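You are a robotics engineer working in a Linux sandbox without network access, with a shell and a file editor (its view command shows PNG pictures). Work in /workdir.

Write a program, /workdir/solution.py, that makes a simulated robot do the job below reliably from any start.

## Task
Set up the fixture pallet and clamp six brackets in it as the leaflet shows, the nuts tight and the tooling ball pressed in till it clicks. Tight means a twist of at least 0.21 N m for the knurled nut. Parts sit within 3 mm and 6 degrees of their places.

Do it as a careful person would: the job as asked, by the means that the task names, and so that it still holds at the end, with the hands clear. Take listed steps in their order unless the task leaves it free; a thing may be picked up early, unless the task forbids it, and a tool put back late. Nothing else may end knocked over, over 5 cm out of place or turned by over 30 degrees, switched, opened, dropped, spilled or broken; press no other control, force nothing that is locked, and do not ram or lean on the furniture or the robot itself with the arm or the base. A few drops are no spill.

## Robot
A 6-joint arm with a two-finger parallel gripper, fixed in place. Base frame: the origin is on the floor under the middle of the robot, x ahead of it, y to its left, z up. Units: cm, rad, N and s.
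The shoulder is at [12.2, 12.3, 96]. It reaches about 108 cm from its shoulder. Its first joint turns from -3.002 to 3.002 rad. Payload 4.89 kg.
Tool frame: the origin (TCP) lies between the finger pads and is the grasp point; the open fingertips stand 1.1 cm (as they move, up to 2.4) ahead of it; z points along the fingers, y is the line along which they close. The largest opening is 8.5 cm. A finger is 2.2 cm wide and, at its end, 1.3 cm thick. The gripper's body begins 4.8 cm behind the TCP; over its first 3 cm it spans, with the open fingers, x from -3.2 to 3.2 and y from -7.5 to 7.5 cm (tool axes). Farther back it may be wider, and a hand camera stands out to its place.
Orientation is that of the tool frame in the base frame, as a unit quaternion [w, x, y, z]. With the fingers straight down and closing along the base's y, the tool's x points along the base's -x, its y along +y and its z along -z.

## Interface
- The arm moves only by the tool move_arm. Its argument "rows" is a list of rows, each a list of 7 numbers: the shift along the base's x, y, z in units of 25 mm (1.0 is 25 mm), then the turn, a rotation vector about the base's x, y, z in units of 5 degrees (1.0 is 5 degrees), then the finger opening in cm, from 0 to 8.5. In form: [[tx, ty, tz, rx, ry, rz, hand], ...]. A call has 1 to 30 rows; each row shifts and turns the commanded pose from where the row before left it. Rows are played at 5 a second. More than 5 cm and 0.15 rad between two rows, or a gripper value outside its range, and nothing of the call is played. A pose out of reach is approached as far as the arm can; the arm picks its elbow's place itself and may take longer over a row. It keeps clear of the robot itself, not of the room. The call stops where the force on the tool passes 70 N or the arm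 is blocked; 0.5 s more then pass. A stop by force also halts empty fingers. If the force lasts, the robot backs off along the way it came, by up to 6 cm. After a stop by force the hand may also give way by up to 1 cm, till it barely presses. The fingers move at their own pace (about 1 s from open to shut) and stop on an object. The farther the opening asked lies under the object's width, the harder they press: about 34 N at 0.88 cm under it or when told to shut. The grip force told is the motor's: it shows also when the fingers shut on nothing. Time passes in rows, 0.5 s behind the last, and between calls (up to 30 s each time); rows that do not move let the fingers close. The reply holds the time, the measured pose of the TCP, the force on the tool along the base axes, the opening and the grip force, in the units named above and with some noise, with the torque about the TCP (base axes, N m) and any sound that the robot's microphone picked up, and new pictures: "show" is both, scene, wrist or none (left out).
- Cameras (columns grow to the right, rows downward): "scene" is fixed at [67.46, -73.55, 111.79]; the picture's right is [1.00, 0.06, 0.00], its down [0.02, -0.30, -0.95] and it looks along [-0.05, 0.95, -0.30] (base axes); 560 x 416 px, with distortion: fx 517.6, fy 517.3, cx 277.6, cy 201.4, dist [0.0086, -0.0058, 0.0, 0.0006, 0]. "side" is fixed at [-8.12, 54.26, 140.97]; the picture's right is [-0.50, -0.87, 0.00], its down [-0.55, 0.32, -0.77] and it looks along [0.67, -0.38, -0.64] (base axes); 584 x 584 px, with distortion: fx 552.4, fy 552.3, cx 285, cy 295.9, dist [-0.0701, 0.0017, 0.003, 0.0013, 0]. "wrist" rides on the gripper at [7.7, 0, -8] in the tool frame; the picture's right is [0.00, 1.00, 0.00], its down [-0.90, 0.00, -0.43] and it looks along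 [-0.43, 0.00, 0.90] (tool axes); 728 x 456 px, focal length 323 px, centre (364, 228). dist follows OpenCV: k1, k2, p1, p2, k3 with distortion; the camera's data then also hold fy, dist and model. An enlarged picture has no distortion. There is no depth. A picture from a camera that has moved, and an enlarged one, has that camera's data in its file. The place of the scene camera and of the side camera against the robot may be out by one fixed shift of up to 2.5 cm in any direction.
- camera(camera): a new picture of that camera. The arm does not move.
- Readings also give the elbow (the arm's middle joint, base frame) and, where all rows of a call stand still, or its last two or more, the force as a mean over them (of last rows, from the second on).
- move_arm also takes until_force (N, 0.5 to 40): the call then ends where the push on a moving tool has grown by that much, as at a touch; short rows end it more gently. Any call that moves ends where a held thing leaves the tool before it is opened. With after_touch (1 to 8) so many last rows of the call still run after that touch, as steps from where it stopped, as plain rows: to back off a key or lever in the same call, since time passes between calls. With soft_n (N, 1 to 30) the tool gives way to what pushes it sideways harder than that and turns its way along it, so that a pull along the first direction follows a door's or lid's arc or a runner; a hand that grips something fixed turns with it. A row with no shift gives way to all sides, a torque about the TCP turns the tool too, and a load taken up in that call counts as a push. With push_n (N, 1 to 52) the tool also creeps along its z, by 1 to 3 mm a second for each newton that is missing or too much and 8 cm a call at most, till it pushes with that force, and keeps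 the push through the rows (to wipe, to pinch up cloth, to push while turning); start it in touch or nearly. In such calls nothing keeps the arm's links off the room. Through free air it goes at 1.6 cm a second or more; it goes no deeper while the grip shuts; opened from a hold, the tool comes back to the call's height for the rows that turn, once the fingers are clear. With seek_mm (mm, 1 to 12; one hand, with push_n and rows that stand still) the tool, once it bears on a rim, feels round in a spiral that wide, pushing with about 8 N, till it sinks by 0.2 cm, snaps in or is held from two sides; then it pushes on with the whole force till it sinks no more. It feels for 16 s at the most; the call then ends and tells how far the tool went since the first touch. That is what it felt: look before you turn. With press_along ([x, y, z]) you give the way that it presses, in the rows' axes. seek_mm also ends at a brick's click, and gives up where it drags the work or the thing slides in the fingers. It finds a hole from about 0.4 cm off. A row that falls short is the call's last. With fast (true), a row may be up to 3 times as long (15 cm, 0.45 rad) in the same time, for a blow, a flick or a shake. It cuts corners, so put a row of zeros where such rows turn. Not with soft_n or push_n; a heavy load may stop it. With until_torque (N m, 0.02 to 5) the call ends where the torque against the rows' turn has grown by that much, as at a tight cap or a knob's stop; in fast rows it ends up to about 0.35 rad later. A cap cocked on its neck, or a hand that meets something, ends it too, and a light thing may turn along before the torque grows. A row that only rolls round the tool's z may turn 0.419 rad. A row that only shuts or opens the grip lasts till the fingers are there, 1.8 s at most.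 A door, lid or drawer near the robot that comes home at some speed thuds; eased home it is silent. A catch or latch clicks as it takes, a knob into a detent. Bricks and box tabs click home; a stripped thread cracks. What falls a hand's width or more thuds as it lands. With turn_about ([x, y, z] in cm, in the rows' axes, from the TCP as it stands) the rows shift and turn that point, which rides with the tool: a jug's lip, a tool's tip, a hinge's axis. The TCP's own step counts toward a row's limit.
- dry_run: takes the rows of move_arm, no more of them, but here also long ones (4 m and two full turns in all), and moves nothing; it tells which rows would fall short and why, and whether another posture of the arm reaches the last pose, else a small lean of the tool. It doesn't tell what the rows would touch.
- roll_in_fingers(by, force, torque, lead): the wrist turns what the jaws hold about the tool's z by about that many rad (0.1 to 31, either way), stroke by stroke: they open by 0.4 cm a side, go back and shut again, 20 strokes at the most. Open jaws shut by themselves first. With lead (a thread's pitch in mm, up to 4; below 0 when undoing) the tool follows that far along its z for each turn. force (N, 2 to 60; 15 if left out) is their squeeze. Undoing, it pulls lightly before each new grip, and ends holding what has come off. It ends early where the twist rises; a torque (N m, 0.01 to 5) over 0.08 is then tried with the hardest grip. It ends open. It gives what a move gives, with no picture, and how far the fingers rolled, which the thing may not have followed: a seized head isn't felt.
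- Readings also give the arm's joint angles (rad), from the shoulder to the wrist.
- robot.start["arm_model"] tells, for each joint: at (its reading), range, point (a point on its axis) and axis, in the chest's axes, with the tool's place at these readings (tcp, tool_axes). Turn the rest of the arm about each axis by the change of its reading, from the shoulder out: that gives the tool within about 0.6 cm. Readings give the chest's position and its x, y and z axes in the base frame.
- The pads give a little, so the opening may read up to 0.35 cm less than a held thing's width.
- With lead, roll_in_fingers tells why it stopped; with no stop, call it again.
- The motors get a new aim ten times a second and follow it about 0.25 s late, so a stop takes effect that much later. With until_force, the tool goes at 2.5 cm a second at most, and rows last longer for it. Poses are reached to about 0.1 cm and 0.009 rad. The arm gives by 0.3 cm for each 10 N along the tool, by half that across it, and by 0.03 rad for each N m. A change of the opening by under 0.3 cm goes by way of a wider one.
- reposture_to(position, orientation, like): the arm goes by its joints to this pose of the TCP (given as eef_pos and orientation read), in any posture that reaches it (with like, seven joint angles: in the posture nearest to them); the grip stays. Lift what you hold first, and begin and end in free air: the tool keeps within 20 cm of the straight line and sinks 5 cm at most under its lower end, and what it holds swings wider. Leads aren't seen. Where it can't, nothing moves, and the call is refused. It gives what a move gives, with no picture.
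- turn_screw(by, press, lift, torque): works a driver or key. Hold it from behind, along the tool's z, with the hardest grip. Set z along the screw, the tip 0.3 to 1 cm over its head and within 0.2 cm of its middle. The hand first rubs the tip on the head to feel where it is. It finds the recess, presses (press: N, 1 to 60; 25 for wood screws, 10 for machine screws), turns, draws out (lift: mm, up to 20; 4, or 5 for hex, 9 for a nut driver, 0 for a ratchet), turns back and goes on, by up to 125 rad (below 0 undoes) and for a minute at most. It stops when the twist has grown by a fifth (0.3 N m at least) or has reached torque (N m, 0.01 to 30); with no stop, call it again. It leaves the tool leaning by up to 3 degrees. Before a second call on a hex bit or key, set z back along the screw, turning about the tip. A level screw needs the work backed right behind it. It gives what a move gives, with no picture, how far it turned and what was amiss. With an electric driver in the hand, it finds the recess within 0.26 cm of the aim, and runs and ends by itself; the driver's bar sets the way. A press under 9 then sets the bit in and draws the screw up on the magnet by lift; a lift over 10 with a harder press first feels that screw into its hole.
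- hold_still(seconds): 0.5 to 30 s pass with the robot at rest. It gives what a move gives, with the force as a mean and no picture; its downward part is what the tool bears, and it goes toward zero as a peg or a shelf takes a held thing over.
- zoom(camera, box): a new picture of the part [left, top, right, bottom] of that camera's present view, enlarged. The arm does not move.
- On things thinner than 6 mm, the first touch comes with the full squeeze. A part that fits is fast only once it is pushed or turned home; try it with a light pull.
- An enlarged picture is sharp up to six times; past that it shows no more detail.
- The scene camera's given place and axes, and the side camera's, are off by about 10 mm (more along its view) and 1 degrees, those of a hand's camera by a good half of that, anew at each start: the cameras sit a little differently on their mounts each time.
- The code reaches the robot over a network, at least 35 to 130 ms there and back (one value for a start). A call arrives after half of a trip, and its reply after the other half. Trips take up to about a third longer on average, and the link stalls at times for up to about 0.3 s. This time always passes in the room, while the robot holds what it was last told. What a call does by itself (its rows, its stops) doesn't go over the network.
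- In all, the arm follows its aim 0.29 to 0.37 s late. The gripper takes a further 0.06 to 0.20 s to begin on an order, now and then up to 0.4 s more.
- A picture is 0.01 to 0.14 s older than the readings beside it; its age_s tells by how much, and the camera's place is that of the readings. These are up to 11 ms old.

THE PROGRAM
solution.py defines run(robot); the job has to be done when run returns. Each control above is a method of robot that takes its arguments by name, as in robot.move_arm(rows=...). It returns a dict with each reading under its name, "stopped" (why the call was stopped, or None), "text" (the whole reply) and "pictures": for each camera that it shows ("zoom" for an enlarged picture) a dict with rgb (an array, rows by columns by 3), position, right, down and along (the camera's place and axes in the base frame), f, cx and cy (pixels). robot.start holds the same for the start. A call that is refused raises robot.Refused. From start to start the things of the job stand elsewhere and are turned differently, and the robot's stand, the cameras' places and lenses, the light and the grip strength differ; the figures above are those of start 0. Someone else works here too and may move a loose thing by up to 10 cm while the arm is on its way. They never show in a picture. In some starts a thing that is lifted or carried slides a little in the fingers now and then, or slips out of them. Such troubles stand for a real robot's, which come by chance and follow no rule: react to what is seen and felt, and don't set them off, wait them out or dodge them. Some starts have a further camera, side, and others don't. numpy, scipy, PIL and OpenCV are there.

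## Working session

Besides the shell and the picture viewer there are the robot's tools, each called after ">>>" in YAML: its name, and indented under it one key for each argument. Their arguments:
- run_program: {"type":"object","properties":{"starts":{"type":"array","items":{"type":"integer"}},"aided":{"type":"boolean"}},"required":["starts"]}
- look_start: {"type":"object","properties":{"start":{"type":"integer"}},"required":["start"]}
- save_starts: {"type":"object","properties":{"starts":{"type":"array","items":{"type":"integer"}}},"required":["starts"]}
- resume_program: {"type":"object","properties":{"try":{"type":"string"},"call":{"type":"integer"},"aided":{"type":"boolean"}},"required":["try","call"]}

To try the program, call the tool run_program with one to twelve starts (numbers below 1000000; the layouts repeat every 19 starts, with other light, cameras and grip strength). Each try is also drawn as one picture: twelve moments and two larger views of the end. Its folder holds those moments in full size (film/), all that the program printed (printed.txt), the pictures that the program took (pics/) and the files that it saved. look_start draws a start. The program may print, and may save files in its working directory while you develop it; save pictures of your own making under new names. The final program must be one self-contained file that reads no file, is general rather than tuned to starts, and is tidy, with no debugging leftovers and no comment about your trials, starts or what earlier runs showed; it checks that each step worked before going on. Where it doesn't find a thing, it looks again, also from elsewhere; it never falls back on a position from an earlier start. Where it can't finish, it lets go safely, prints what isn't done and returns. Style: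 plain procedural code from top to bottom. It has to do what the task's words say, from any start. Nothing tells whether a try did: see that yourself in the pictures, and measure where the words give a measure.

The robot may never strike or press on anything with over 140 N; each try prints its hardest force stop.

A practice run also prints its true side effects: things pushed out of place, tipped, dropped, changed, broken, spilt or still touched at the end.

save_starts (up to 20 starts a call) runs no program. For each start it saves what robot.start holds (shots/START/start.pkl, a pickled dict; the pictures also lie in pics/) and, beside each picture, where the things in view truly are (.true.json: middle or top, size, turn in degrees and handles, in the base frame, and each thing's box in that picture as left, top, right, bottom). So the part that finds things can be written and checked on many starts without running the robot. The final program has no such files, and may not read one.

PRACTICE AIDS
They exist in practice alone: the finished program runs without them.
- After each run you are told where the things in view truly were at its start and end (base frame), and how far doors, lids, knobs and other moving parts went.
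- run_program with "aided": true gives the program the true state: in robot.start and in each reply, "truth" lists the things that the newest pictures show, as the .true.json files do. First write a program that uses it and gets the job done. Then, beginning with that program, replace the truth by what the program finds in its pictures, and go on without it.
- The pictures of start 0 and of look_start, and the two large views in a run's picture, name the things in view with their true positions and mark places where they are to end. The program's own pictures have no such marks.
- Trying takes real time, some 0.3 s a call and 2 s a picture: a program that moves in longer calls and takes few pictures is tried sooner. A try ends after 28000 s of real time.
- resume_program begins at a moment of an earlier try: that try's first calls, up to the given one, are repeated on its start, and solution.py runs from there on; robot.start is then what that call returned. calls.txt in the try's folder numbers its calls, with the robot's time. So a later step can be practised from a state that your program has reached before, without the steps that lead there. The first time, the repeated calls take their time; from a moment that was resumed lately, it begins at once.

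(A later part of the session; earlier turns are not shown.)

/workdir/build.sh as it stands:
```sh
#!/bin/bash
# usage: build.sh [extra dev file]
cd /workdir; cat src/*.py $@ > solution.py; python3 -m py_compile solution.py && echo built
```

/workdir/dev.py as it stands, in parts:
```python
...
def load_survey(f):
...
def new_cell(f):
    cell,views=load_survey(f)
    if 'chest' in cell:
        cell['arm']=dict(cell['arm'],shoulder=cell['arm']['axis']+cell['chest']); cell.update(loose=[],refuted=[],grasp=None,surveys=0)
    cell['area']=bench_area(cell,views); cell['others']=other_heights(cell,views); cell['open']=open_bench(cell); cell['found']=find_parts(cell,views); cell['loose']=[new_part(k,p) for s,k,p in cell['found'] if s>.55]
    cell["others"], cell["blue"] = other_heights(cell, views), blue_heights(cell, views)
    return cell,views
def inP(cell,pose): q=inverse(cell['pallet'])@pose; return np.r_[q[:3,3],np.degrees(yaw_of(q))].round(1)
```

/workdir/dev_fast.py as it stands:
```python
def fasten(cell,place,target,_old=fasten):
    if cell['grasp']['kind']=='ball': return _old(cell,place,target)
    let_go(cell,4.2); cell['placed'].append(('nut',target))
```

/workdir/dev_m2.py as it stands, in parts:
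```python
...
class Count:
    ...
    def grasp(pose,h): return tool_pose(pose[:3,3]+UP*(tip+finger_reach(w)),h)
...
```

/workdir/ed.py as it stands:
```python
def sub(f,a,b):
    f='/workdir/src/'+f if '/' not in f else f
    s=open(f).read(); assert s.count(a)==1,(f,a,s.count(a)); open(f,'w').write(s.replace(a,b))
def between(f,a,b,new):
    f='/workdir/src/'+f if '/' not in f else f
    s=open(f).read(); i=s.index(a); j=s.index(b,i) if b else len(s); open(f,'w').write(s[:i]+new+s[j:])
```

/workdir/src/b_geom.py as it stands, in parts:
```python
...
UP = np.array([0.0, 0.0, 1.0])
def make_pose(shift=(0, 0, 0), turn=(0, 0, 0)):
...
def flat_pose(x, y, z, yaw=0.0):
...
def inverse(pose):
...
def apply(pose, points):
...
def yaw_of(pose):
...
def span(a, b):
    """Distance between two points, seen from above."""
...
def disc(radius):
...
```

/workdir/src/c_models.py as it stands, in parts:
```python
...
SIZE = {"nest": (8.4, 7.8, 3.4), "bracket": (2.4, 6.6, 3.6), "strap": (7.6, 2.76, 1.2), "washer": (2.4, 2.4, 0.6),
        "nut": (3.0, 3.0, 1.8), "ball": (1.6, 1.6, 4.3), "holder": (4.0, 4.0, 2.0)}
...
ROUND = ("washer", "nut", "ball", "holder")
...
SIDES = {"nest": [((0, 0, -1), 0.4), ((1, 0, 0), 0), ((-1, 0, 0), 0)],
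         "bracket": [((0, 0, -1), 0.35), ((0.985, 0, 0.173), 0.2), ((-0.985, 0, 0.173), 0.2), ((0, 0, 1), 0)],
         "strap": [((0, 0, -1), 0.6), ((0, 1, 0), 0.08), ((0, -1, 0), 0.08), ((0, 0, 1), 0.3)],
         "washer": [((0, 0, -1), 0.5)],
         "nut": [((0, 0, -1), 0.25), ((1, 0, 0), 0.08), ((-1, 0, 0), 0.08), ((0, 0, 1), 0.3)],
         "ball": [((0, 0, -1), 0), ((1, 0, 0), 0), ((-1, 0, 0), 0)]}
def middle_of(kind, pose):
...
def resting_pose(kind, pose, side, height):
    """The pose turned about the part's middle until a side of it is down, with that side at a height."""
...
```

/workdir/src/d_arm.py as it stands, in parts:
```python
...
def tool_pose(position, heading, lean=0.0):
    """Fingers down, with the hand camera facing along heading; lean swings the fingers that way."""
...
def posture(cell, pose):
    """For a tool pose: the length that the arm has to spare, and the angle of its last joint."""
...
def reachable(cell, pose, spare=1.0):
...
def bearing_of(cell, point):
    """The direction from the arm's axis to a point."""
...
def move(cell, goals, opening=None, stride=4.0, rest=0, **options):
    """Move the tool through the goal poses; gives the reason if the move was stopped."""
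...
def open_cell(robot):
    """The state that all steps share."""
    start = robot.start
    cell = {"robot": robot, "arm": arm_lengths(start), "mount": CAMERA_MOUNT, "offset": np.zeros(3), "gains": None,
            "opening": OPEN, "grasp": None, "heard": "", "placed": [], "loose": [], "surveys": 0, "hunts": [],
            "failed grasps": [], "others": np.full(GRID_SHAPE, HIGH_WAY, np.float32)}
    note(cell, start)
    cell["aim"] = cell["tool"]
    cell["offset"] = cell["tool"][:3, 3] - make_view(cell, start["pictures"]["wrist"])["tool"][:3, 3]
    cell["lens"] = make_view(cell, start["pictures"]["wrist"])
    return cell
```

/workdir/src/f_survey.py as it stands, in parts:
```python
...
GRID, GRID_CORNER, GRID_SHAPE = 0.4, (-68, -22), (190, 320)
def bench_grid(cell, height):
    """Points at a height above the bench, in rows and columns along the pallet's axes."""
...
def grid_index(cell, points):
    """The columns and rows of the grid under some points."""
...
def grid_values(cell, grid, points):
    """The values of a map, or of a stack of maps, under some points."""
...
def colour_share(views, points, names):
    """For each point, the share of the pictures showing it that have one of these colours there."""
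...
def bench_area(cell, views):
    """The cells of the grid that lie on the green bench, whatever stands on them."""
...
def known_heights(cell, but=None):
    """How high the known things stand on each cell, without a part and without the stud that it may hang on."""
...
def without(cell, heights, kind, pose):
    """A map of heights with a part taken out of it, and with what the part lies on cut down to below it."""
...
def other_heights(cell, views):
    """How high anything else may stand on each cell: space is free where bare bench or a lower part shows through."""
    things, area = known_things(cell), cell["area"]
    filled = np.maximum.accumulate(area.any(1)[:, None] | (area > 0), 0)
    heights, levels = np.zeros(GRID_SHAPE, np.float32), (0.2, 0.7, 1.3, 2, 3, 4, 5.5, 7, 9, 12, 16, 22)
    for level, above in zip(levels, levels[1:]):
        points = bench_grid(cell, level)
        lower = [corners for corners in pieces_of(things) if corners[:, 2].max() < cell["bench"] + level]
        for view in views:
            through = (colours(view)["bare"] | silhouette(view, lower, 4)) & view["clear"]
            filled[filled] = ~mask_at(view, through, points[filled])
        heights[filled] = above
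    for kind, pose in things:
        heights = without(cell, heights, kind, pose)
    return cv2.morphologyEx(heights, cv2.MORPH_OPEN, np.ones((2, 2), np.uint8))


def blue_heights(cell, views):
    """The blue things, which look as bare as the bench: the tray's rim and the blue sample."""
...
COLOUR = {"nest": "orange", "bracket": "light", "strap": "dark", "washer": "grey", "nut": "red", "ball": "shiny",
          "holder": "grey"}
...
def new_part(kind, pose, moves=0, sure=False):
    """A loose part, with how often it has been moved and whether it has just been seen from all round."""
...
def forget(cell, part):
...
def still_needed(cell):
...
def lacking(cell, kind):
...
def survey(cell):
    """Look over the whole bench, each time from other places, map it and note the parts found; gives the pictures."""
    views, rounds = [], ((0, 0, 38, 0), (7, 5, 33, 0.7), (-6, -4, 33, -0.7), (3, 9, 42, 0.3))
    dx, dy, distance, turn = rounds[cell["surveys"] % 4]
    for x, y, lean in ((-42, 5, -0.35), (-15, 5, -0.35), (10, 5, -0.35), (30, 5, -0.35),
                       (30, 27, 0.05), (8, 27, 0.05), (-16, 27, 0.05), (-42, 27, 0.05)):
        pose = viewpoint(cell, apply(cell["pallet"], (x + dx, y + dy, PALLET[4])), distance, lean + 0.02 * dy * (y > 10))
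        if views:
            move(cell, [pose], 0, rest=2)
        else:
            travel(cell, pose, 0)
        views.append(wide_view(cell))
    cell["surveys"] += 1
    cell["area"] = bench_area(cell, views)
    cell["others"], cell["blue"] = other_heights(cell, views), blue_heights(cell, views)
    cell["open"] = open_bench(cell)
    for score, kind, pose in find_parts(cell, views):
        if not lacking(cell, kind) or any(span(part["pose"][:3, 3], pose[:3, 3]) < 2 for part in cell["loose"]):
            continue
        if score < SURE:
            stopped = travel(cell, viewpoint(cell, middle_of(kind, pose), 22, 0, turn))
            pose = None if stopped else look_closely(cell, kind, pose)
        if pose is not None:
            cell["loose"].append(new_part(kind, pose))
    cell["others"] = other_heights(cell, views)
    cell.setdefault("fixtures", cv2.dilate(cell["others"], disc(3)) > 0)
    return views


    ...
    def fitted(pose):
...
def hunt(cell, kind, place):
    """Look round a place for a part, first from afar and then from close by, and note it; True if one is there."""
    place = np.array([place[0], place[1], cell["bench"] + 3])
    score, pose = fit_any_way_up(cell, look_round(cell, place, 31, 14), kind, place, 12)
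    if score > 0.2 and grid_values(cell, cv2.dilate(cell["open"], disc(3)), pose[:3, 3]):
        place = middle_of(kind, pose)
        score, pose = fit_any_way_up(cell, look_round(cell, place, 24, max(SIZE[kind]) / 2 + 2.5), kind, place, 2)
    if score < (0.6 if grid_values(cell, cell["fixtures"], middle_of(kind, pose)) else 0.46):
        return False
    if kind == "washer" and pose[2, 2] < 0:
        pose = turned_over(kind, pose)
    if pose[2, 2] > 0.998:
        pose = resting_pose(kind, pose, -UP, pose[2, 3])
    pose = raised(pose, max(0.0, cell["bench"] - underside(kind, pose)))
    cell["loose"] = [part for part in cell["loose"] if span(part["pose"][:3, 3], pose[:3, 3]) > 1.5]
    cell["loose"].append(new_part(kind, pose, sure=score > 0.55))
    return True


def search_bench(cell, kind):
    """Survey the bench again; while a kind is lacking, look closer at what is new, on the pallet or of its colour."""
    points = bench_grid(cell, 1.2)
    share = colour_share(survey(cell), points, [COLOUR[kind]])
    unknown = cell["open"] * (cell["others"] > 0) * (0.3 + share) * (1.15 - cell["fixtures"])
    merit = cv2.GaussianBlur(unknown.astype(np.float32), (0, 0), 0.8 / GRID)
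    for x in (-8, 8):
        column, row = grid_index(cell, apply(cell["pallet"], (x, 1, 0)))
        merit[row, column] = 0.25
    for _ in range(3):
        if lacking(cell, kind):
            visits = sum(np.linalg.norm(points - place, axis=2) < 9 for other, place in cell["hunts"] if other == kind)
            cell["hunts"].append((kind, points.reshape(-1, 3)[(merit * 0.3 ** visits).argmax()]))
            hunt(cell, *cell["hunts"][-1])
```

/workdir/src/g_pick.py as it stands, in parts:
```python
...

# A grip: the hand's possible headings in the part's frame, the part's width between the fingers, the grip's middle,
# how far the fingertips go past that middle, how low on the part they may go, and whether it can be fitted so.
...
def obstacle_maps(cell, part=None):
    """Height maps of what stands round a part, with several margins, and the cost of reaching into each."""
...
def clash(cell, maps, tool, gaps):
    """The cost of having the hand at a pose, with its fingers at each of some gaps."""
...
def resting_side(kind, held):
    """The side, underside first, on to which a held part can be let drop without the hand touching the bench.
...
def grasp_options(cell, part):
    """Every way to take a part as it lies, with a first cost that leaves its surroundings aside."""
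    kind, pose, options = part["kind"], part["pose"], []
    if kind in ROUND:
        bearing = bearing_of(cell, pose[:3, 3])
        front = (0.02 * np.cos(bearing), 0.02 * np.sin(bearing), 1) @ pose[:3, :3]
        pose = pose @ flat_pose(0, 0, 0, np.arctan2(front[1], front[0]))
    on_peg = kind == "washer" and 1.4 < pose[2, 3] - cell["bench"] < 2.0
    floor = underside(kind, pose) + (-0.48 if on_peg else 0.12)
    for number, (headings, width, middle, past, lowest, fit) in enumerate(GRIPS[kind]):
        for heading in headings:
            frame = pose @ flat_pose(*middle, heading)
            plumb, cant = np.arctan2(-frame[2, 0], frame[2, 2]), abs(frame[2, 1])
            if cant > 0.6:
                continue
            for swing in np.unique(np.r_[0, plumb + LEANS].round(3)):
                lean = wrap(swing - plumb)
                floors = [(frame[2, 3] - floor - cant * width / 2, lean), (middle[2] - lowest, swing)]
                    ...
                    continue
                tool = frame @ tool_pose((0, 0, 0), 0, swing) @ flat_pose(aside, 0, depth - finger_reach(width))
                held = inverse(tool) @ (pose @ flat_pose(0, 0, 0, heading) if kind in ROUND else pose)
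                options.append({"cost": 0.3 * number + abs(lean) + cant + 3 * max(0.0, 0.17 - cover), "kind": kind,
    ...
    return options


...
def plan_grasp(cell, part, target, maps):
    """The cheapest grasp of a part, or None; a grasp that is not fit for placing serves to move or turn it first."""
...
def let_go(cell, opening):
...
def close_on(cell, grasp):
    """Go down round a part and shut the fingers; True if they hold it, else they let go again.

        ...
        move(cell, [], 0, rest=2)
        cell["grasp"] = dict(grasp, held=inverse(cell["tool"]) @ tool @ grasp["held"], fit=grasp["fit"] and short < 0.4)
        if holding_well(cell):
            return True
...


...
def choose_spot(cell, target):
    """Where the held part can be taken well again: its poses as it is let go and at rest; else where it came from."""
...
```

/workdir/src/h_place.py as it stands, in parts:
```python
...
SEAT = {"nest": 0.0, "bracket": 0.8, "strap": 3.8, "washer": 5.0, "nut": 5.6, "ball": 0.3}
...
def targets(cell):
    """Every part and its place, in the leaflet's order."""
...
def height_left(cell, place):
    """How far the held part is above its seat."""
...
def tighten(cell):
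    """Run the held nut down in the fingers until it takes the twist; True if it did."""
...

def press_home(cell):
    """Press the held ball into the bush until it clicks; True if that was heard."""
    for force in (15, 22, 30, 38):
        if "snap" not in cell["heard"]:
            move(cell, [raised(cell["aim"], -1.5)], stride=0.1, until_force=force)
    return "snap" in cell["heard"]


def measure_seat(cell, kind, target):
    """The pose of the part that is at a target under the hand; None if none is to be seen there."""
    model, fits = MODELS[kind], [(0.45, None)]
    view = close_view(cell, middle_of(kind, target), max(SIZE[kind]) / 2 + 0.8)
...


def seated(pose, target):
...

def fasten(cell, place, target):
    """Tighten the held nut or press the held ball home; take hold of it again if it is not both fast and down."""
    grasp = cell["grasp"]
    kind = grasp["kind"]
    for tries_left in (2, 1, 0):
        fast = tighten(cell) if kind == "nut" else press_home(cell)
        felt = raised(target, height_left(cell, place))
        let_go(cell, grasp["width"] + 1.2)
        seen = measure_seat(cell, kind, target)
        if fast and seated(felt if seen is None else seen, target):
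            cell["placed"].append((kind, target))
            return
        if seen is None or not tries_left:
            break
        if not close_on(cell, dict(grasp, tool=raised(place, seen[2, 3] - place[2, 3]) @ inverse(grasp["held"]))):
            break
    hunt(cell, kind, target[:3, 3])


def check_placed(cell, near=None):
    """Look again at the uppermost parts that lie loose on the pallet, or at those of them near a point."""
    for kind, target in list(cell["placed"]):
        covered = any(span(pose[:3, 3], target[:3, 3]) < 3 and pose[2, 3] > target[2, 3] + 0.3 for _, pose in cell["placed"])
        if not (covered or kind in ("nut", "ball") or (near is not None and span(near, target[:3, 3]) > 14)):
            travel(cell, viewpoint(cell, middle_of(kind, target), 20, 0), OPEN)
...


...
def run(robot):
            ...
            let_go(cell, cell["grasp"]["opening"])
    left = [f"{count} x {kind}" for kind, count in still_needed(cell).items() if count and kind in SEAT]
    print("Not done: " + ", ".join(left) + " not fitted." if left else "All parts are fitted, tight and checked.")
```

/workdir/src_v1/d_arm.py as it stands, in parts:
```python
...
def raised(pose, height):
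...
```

```bash
cd /workdir && ls runs/*/survey[2-9].pkl | tr '\n' ' '; rm -f m.png; python3 t26.py runs/020_start41/survey2.pkl runs/020_start44/survey2.pkl runs/020_start44/survey3.pkl
```

```text
runs/014_start0/survey2.pkl runs/014_start0/survey3.pkl runs/014_start0/survey4.pkl runs/014_start0/survey5.pkl runs/014_start0/survey6.pkl runs/014_start0/survey7.pkl runs/014_start0/survey8.pkl runs/014_start0/survey9.pkl runs/015_start0/survey2.pkl runs/015_start0/survey3.pkl runs/015_start4/survey2.pkl runs/015_start4/survey3.pkl runs/015_start5/survey2.pkl runs/015_start5/survey3.pkl runs/016_start0/survey2.pkl runs/016_start0/survey3.pkl runs/016_start4/survey2.pkl runs/016_start4/survey3.pkl runs/016_start4/survey4.pkl runs/016_start5/survey2.pkl runs/016_start5/survey3.pkl runs/016_start5/survey4.pkl runs/016_start5/survey5.pkl runs/016_start5/survey6.pkl runs/017_start20/survey2.pkl runs/017_start21/survey2.pkl runs/017_start21/survey3.pkl runs/017_start21/survey4.pkl runs/017_start21/survey5.pkl runs/017_start22/survey2.pkl runs/017_start22/survey3.pkl runs/017_start22/survey4.pkl runs/017_start22/survey5.pkl runs/017_start25/survey2.pkl runs/017_start25/survey3.pkl runs/017_start26/survey2.pkl runs/017_start26/survey3.pkl runs/017_start26/survey4.pkl runs/017_start27/survey2.pkl runs/017_start27/survey3.pkl runs/017_start27/survey4.pkl runs/017_start27/survey5.pkl runs/017_start27/survey6.pkl runs/017_start27/survey7.pkl runs/017_start29/survey2.pkl runs/017_start29/survey3.pkl runs/017_start29/survey4.pkl runs/017_start29/survey5.pkl runs/017_start29/survey6.pkl runs/017_start29/survey7.pkl runs/017_start29/survey8.pkl runs/017_start30/survey2.pkl runs/017_start30/survey3.pkl runs/017_start30/survey4.pkl runs/017_start30/survey5.pkl runs/017_start30/survey6.pkl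 runs/017_start30/survey7.pkl runs/017_start34/survey2.pkl runs/018_start22/survey2.pkl runs/018_start22/survey3.pkl runs/018_start22/survey4.pkl runs/018_start22/survey5.pkl runs/018_start22/survey6.pkl runs/018_start26/survey2.pkl runs/018_start33/survey2.pkl runs/018_start33/survey3.pkl runs/018_start33/survey4.pkl runs/020_start41/survey2.pkl runs/020_start41/survey3.pkl runs/020_start41/survey4.pkl runs/020_start41/survey5.pkl runs/020_start41/survey6.pkl runs/020_start41/survey7.pkl runs/020_start42/survey2.pkl runs/020_start44/survey2.pkl runs/020_start44/survey3.pkl runs/020_start44/survey4.pkl 
```

View /workdir/m.png

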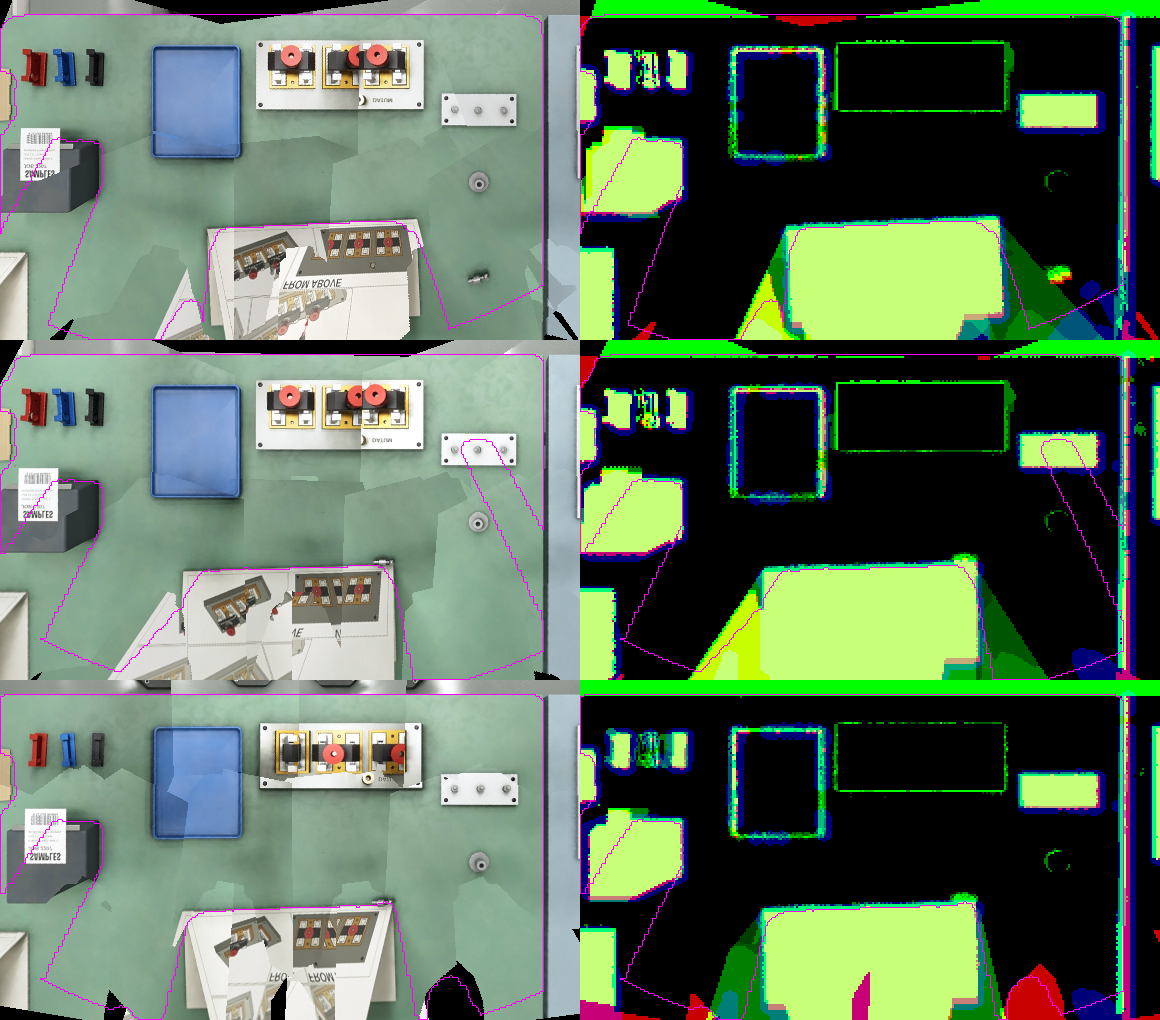

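```bash
cd /workdir && rm -rf src_v3 && cp -r src src_v3 && cat > e1.py <<'EOF'
from ed import *
# 1. fasten
between('h_place.py','def press_home','def measure_seat','''def press_home(cell):
    """Press the held ball into the bush until it clicks, and on to its seat; True if the click was heard."""
    for force in (15, 22, 30, 38):
        move(cell, [raised(cell["aim"], -1.5)], stride=0.1, until_force=force)
        if "snap" in cell["heard"]:
            move(cell, [raised(cell["aim"], -1.0)], stride=0.1, until_force=10)
            return True
    return False


''')
between('h_place.py','def fasten','def check_placed','''def fasten(cell, place, target):
    """Tighten the held nut or press the held ball home; take hold of it again if it is not both fast and down."""
    plan = cell["grasp"]["plan"]
    kind = plan["kind"]
    for tries_left in (2, 1, 0):
        fast = tighten(cell) if kind == "nut" else press_home(cell)
        felt = raised(target, height_left(cell, place))
        let_go(cell, plan["width"] + 1.2)
        seen = measure_seat(cell, kind, target)
        down = seated(felt if seen is None else seen, target)
        if (fast and down) or seen is None or not tries_left:
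            break
        if not close_on(cell, dict(plan, tool=raised(place, seen[2, 3] - place[2, 3]) @ inverse(plan["held"]))):
            break
    if fast and (down or seen is not None):
        cell["placed"].append((kind, target))
        cell["faults"] += [f"a {kind} is fast but not down on its seat"] * (not down)
    elif seen is not None:
        cell["loose"].append(new_part(kind, seen))
    else:
        hunt(cell, kind, target[:3, 3])


''')
sub('g_pick.py','''        cell["grasp"] = dict(grasp, held=inverse(cell["tool"]) @ tool @ grasp["held"], fit=grasp["fit"] and short < 0.4)
''','''        held = inverse(cell["tool"]) @ tool @ grasp["held"]
        cell["grasp"] = dict(grasp, plan=grasp, held=held, fit=grasp["fit"] and short < 0.4)
''')
sub('d_arm.py','''"failed grasps": [], "others"''','''"failed grasps": [], "faults": [], "others"''')
sub('h_place.py','''    left = [f"{count} x {kind}" for kind, count in still_needed(cell).items() if count and kind in SEAT]
    print("Not done: " + ", ".join(left) + " not fitted." if left else "All parts are fitted, tight and checked.")''','''    left = [f"{count} x {kind} not fitted" for kind, count in still_needed(cell).items() if count and kind in SEAT]
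    left += cell["faults"]
    print(f"Not done: {', '.join(left)}." if left else "All parts are fitted, tight and checked.")''')
# 2. grips across the ends
between('g_pick.py','# A grip:','LEANS =','''# A grip: the hand's possible turns in the part's frame, the part's width between the fingers, the grip's middle,
# how far the fingertips go past that middle, how low on the part they may go, and whether it can be fitted so.
ALONG_X, ALONG_Y = np.outer([0, 1], np.pi * UP), np.outer([-0.5, 0.5], np.pi * UP)
ANY, BOSS_FLATS = np.outer(np.arange(24) / 12, np.pi * UP), np.outer(np.arange(0.5, 8) / 4, np.pi * UP)
TOP_TO_FOOT = np.outer([-0.5, 0.5], (np.pi, 0, 0))
GRIPS = {"nest": [(BOSS_FLATS, 1.7, (0, 0, 2.4), 1.05, 1.32, True), (ANY, 1.75, (0, 0, 2.4), 1.05, 1.32, False),
                  (ALONG_X, 7.76, (0, 0, 0.7), 0.6, 0.12, False)],
         "bracket": [(ALONG_X, 5.8, (0, 0, 3.44), 1.7, 0.9, True), (ALONG_X, 5.8, (0, 0, 3.44), 0.85, 0.9, True),
                     (ALONG_Y, 0.8, (0, 0, 3.3), 2.0, 0.9, False), (ALONG_X, 6.58, (0, 0, 0.55), 0.6, 0.12, False),
                     (TOP_TO_FOOT, 3.0, (0, 0, 1.5), 0.8, -9, False)],
         "strap": [(ALONG_X, 2.78, (0, 0, 0.6), 0.48, 0.12, True), (ALONG_Y, 7.6, (0, 0, 0.55), 0.6, 0.12, False),
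                   (ALONG_X, 2.78, (1.6, 0, 0.6), 0.48, 0.12, False), (ALONG_X, 2.78, (-1.6, 0, 0.6), 0.48, 0.12, False),
                   (TOP_TO_FOOT, 1.2, (0, 0, 0.6), 1.0, -9, False)],
         "washer": [(ANY, 2.37, (0, 0, 0.3), 0.75, -0.45, True)],
         "nut": [(ANY, 2.95, (0, 0, 1.2), 1.03, 0.15, True), (TOP_TO_FOOT, 1.8, (0, 0, 0.9), 1.0, -9, False)],
         "ball": [(ANY, 1.57, (0, 0, 1.9), 0.46, 1.42, True), (ANY, 1.57, (0, 0, 1.9), 0.8, 0.15, False),
                  (TOP_TO_FOOT, 4.25, (0, 0, 2.13), 0.6, -9, False)]}
''')
sub('g_pick.py','''    for number, (headings, width, middle, past, lowest, fit) in enumerate(GRIPS[kind]):
        for heading in headings:
            frame = pose @ flat_pose(*middle, heading)
''','''    for number, (turns, width, middle, past, lowest, fit) in enumerate(GRIPS[kind]):
        for turn in turns:
            frame = pose @ make_pose(middle, turn)
''')
sub('g_pick.py','flat_pose(0, 0, 0, heading) if kind in ROUND','flat_pose(0, 0, 0, turn[2]) if kind in ROUND')
# 3. search
sub('f_survey.py','''    cell["surveys"] += 1
    cell["area"] = bench_area(cell, views)
    cell["others"], cell["blue"] = other_heights(cell, views), blue_heights(cell, views)
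''','''    cell["surveys"] += 1
    cell["area"] = bench_area(cell, views)
    cell["others"], cell["blue"] = other_heights(cell, views), blue_heights(cell, views)
''')
sub('f_survey.py','''    for kind, pose in things:
        heights = without(cell, heights, kind, pose)
''','''    for kind, pose in things:
        heights = without(cell, heights, kind, pose)
    if "fixtures" in cell:    # only low things come to lie in new places
        heights = np.minimum(heights, np.maximum(cell["others"], 5.5))
''')
sub('f_survey.py','''cv2.dilate(cell["others"], disc(3)) > 0)''','''(cell["others"] > 0).astype(np.uint8))''')
sub('f_survey.py','''grid_values(cell, cell["fixtures"], middle_of''','''grid_values(cell, cv2.dilate(cell["fixtures"], disc(1)), middle_of''')
between('f_survey.py','def search_bench',None,'''def stray_map(cell, views, kind):
    """How likely a lost part is to lie on each cell: where something small and new shows, or on the pallet."""
    points = bench_grid(cell, 0.8)
    things = (colour_share(views, points, ["shiny", "red", "orange"]) > 0.6).astype(np.uint8)
    small = cv2.morphologyEx(things, cv2.MORPH_TOPHAT, disc(int((0.5 * min(SIZE[kind][:2]) + 2) / GRID)))
    unknown = cv2.dilate(cell["open"], disc(2)) * (cv2.dilate(known_heights(cell), disc(2)) == 0)
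    merit = small * unknown * (0.3 + colour_share(views, points, [COLOUR[kind]])) * (1.15 - cell["fixtures"])
    merit = cv2.GaussianBlur(merit.astype(np.float32), (0, 0), 0.8 / GRID) * cv2.erode(cell["area"], disc(3))
    for x in (-8, 8):
        column, row = grid_index(cell, apply(cell["pallet"], (x, 1, 0)))
        merit[row, column] = 0.3
    return merit


def search_bench(cell, kind):
    """Look anew for the loose parts of a kind: survey the bench, then look closer at the likeliest places."""
    cell["loose"] = [part for part in cell["loose"] if part["kind"] != kind]
    views, points = survey(cell), bench_grid(cell, 0)
    for _ in range(3):
        if lacking(cell, kind):
            visits = sum(np.linalg.norm(points - place, axis=2) < 9 for other, place in cell["hunts"] if other == kind)
            cell["hunts"].append((kind, points.reshape(-1, 3)[(stray_map(cell, views, kind) * 0.3 ** visits).argmax()]))
            hunt(cell, *cell["hunts"][-1])


''')
EOF
python3 e1.py && cat > t27.py <<'EOF'
from dev import *
import sys
out=[]
for f in sys.argv[2:]:
    cell,views=load_survey(f); c1,v1=load_survey(f[:-5]+'1.pkl')
    # first-survey fixtures
    fx=cell['fixtures'].astype(np.uint8); cell['fixtures']=cv2.erode(fx,disc(3)); kind=sys.argv[1]
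    cell['loose']=[p for p in cell['loose'] if p['kind']!=kind]
    m=stray_map(cell,views,kind); pts=bench_grid(cell,0); s=f[5:]; mm=m.copy()
    for _ in range(6):
        p=pts.reshape(-1,3)[mm.argmax()]; s+=' %.2f@%s'%(mm.max(),inP(cell,flat_pose(*p))[:2].round().astype(int)); mm=mm*(np.linalg.norm(pts-p,axis=2)>9)
    print(s)
EOF
python3 t27.py ball runs/020_start41/survey[2-5].pkl runs/020_start44/survey[2-4].pkl; grep -n "lacking\|SURVEY" runs/020_start42/log.txt
```

```text
020_start41/survey2.pkl 1.29@[-31  44] 1.28@[-68  27] 1.26@[27 40] 0.92@[-55  -3] 0.88@[-20  14] 0.76@[-37  12]
020_start41/survey3.pkl 1.35@[27 41] 0.91@[-61  12] 0.75@[39 36] 0.67@[-28  -4] 0.67@[-37  16] 0.56@[-20  11]
020_start41/survey4.pkl 1.24@[27 40] 1.02@[-30  46] 0.85@[-37  12] 0.74@[39 42] 0.70@[-20  11] 0.66@[-54  -3]
020_start41/survey5.pkl 1.28@[27 40] 0.93@[-29  45] 0.84@[-37  15] 0.71@[39 39] 0.67@[-54  -3] 0.67@[-20   7]
020_start44/survey2.pkl 1.19@[-54   2] 0.95@[-34  37] 0.77@[-37  16] 0.76@[-20   9] 0.69@[ 9 29] 0.56@[39 45]
020_start44/survey3.pkl 0.83@[-38  16] 0.79@[-42  54] 0.77@[-54   2] 0.75@[39 38] 0.75@[39 47] 0.66@[-20   9]
020_start44/survey4.pkl 0.94@[-34  40] 0.93@[-54   2] 0.77@[-37  16] 0.70@[-20   9] 0.65@[40 23] 0.64@[-33  -4]
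2:  30 SURVEY 46s
22:  71    lacking ['nut'] NOTE
176: 618 SURVEY 1s
178: 618    lacking [] 
```

```bash
cd /workdir && cat > e2.py <<'EOF'
from ed import *
sub('f_survey.py','''    cell.setdefault("fixtures", (cell["others"] > 0).astype(np.uint8))
''','''    rims = cv2.dilate(cell["blue"] + 1 - cell["area"], disc(3))
    cell.setdefault("fixtures", (cell["others"] + rims > 0).astype(np.uint8))
''')
sub('f_survey.py',''' / GRID) * cv2.erode(cell["area"], disc(3))''',''' / GRID)''')
sub('t27.py'.join(['/workdir/','']),"cell['fixtures']=cv2.erode(fx,disc(3));","cell['fixtures']=((cv2.erode(fx,disc(3))+cv2.dilate(cell['blue']+1-cell['area'],disc(3)))>0).astype(np.uint8);")
EOF
python3 e2.py; python3 t27.py ball runs/020_start41/survey[2-5].pkl runs/020_start44/survey[2-4].pkl
```

```text
020_start41/survey2.pkl 1.29@[-31  44] 1.28@[-68  27] 1.26@[27 40] 0.68@[-50  -4] 0.54@[-63  12] 0.48@[-28  35]
020_start41/survey3.pkl 1.35@[27 41] 0.91@[-61  12] 0.48@[-48  -3] 0.43@[-48  14] 0.43@[15 30] 0.39@[19 45]
020_start41/survey4.pkl 1.24@[27 40] 1.02@[-30  46] 0.45@[-61  11] 0.45@[-49  -3] 0.41@[-28  36] 0.38@[-61  -4]
020_start41/survey5.pkl 1.28@[27 40] 0.93@[-29  45] 0.51@[-48  -3] 0.43@[-27  32] 0.40@[30 49] 0.37@[14 30]
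020_start44/survey2.pkl 0.95@[-34  37] 0.69@[ 9 29] 0.65@[-50  -4] 0.52@[-63  12] 0.36@[-62   0] 0.31@[34  5]
020_start44/survey3.pkl 0.79@[-42  54] 0.64@[10 30] 0.50@[-62  12] 0.48@[20  5] 0.46@[16 53] 0.45@[-49  14]
020_start44/survey4.pkl 0.94@[-34  40] 0.64@[10 29] 0.50@[-61  12] 0.40@[-49  -3] 0.38@[-30  32] 0.37@[-62  -4]
```

```bash
cd /workdir && python3 - <<'EOF'
from ed import *
sub('f_survey.py','merit[row, column] = 0.3','merit[row, column] = 0.5')
EOF
grep -n "HUNT ball" runs/020_start41/log.txt | head -8; cat > t28.py <<'EOF'
from dev import *
import sys,time
from multiprocessing import Pool
cv2.setNumThreads(1)
cell0,views=load_survey('runs/020_start41/survey3.pkl'); cell0['loose']=[p for p in cell0['loose'] if p['kind']=='holder']
def case(a):
    kind,n,x,y,yaw=a; cell=dict(cell0); T=targets(cell); k=[t[0] for t in T].index(kind); cell['placed']=T[:k]; target=T[k][1]
    pose=cell['pallet']@flat_pose(x,y,0,np.radians(yaw))@resting_pose(kind,np.eye(4),SIDES[kind][n][0],-2.2)
    part=new_part(kind,pose); out='%s side%d %s yaw %d r%.0f:'%(kind,n,(x,y),yaw,span(pose[:3,3],cell['arm']['shoulder'])); t=time.time()
    for _ in range(5):
        cell['loose']=cell['loose']+[part]; g=plan_grasp(cell,part,target,obstacle_maps(cell,part))
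        if g is None: out+=' NONE'; break
        out+=' c%.1f w%.1f l%.0f'%(g['cost'],g['width'],np.degrees(np.arcsin(-g['tool'][2,0])))
        if g['fit']: out+=' FIT'; break
        forget(cell,part); cell['grasp']=g; cell['tool']=raised(g['tool'],3); rel,rest=choose_spot(cell,target); cell['grasp']=None
        tl=rel@inverse(g['held']); out+='>%.0f t%.0f |'%(np.degrees(np.arcsin(-tl[2,0])),np.degrees(np.arccos(np.clip(rest[2,2],-1,1))))
        part=new_part(kind,rest,part['moves']+1)
    print(out,'%.0fs'%(time.time()-t),flush=True)
cs=[('ball',1,26,41,y) for y in range(0,360,45)]+[('ball',1,20,15,y) for y in (0,90,200)]+[('nut',1,26,41,y) for y in (0,60,150)]+[('bracket',1,26,38,y) for y in (0,60,150)]+[('bracket',1,20,15,0),('strap',1,26,38,60),('nut',1,20,15,0)]
Pool(2).map(case,cs,1)
EOF
python3 t28.py
```

```text
159: 541    HUNT ball r 12 0.20 [8.5 3.4 0.2 y-158 t93] 16s
160: 550    HUNT ball r 2 0.20 [8.1 3.2 -0.5 y171 t88] 11s
167: 589    HUNT ball r 12 0.11 [-24.7 51.8 -2.2 y-105 t78] 13s
168: 598    HUNT ball r 12 0.24 [-64.9 36.9 -1.2 y-168 t97] 13s
169: 609    HUNT ball r 12 0.09 [-59.9 14.1 -2.1 y67 t3] 10s
174: 640    HUNT ball r 12 0.33 [27.0 38.9 0.4 y-150 t130] 12s
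175: 650    HUNT ball r 2 0.65 [25.4 41.1 -1.6 y-3 t87] 5s
ball side1 (26, 41) yaw 0 r106: NONE 0s
ball side1 (26, 41) yaw 45 r105: NONE 0s
ball side1 (26, 41) yaw 90 r105: NONE 0s
ball side1 (26, 41) yaw 135 r106: NONE 0s
ball side1 (26, 41) yaw 180 r108: NONE 0s
ball side1 (26, 41) yaw 225 r109: NONE 0s
ball side1 (26, 41) yaw 270 r109: NONE 0s
ball side1 (26, 41) yaw 315 r108: NONE 0s
ball side1 (20, 15) yaw 90 r79: c5.3 w1.6 l10>10 t90 | c5.5 w1.6 l-57>33 t0 | c0.0 w1.6 l0 FIT 13s
ball side1 (20, 15) yaw 0 r80: c5.8 w4.2 l-10>-9 t90 | c5.5 w1.6 l-57>33 t0 | c0.0 w1.6 l0 FIT 16s
nut side1 (26, 41) yaw 0 r106: c20.8 w1.8 l-57>-53 t90 | c5.2 w3.0 l20>-56 t0 | c0.1 w3.0 l0 FIT 4s
nut side1 (26, 41) yaw 60 r106: NONE 0s
nut side1 (26, 41) yaw 150 r107: NONE 0s
bracket side1 (26, 38) yaw 0 r103: NONE 0s
bracket side1 (26, 38) yaw 60 r102: c8.0 w6.6 l30>29 t100 | c5.0 w5.8 l-40>40 t0 | c0.0 w5.8 l0 FIT 3s
bracket side1 (26, 38) yaw 150 r104: NONE 0s
ball side1 (20, 15) yaw 200 r82: c5.9 w4.2 l10>9 t90 | c5.5 w1.6 l-50>40 t0 | c0.0 w1.6 l0 FIT 11s
strap side1 (26, 38) yaw 60 r104: c11.5 w1.2 l38>33 t90 | c4.9 w7.6 l10>-46 t0 | c0.0 w2.8 l0 FIT 2s
bracket side1 (20, 15) yaw 0 r80: c7.2 w6.6 l10>10 t100 | c5.0 w5.8 l-40>40 t0 | c0.0 w5.8 l-0 FIT 4s
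nut side1 (20, 15) yaw 0 r80: c5.5 w1.8 l-10>-9 t90 | c4.9 w3.0 l-40>36 t0 | c0.0 w3.0 l0 FIT 8s
```

```bash
cd /workdir && cat > t29.py <<'EOF'
from dev import *
cell,views=load_survey('runs/020_start41/survey3.pkl'); cell['loose']=[p for p in cell['loose'] if p['kind']=='holder']
print(cell['arm'], 'bearing in P', np.degrees(bearing_of(cell,apply(cell['pallet'],(26,41,0)))-yaw_of(cell['pallet'])))
b=bearing_of(cell,apply(cell['pallet'],(26,41,0)))
for lean in (0,30,38,45,50,57,-30,-40,-50,-57,-65):
  s='lean %d:'%lean
  for dh in (0,20,45,70,90,-20,-45,-70):
    h=b+np.radians(dh)+np.pi*(lean<0); best=0
    for r in np.arange(70,125,.5):
        t=tool_pose(np.r_[cell['arm']['shoulder'][:2]+r*np.array([np.cos(b),np.sin(b)]),cell['bench']+1.5],h,np.radians(lean))
        if reachable(cell,t,.6) and reachable(cell,raised(t,3),.3): best=r
    s+=' %d:%.0f'%(dh,best)
  print(s)
kind='ball';T=targets(cell); target=T[-1][1]; cell['placed']=T[:-1]
for yaw in (0,45,90):
    pose=cell['pallet']@flat_pose(26,41,0,np.radians(yaw))@resting_pose(kind,np.eye(4),SIDES[kind][1][0],-2.2); part=new_part(kind,pose)
    O=grasp_options(cell,part); maps=obstacle_maps(cell,part); print(yaw,len(O),span(middle_of(kind,pose),cell['arm']['shoulder']))
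    for g in sorted(O,key=lambda g:-posture(cell,g['tool'])[0])[:4]: print('  w',g['width'],'lean %.0f cant %.0f'%(np.degrees(np.arcsin(-g['tool'][2,0])),np.degrees(np.arcsin(g['tool'][2,1]))),np.array(posture(cell,g['tool'])),resting_side(kind,g['held']) is not None,clash(cell,maps,g['tool'],(g['width']+.7,g['width'])))
EOF
python3 t29.py
```

```text
{'shoulder': array([ 6.  ,  0.01, 95.99]), 'offset': np.float64(13.389068), 'limbs': np.float64(81.69857687110036), 'wrist': np.float64(9.995409948905579), 'hand': np.float64(24.204126000000002), 'roll': 3.05433} bearing in P 66.06008481946238
lean 0: 0:92 20:92 45:92 70:92 90:92 -20:92 -45:92 -70:92
lean 30: 0:102 20:102 45:100 70:95 90:91 -20:102 -45:99 -70:95
lean 38: 0:104 20:104 45:101 70:96 90:90 -20:104 -45:100 -70:96
lean 45: 0:106 20:105 45:102 70:96 90:90 -20:104 -45:100 -70:96
lean 50: 0:106 20:105 45:102 70:96 90:89 -20:104 -45:101 -70:96
lean 57: 0:106 20:106 45:102 70:96 90:88 -20:105 -45:100 -70:95
lean -30: 0:74 20:102 45:100 70:95 90:91 -20:102 -45:99 -70:95
lean -40: 0:71 20:104 45:101 70:96 90:90 -20:104 -45:100 -70:96
lean -50: 0:0 20:105 45:102 70:96 90:89 -20:0 -45:101 -70:96
lean -57: 0:0 20:106 45:102 70:96 90:88 -20:0 -45:100 -70:95
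lean -65: 0:0 20:105 45:102 70:96 90:86 -20:0 -45:100 -70:94
0 146 106.71174637278061
  w 4.25 lean -57 cant -0 [0.181 2.735] False 11.902086174185584
  w 4.25 lean -50 cant -0 [-0.097  2.683] True 6.479858856574281
  w 4.25 lean 45 cant 0 [-0.661 -0.489] False 122.6255737064564
  w 1.57 lean -26 cant -29 [-1.237 -2.006] True 138.77545930599024
45 148 106.71174637278061
  w 1.57 lean -54 cant -15 [ 1.668 -2.789] True 133.17704317112253
  w 1.57 lean -34 cant -30 [ 1.59  -2.663] True 126.79085778630744
  w 1.57 lean -48 cant -15 [ 1.552 -2.79 ] True 131.2887312493275
  w 1.57 lean 32 cant 30 [1.292 0.467] True 144.47411797316374
90 148 106.71174637278061
  w 1.57 lean -54 cant 15 [1.837 2.575] True 121.27746902130298
  w 1.57 lean -48 cant 15 [1.689 2.549] True 122.37334904840797
  w 1.57 lean -34 cant 30 [1.509 2.411] True 137.1048552802265
  w 1.57 lean 43 cant -15 [ 1.233 -0.603] False 135.81569847636615
```

```bash
cd /workdir && ./build.sh dev_log.py dev_fast.py dev_drop.py
```

```text
built
```

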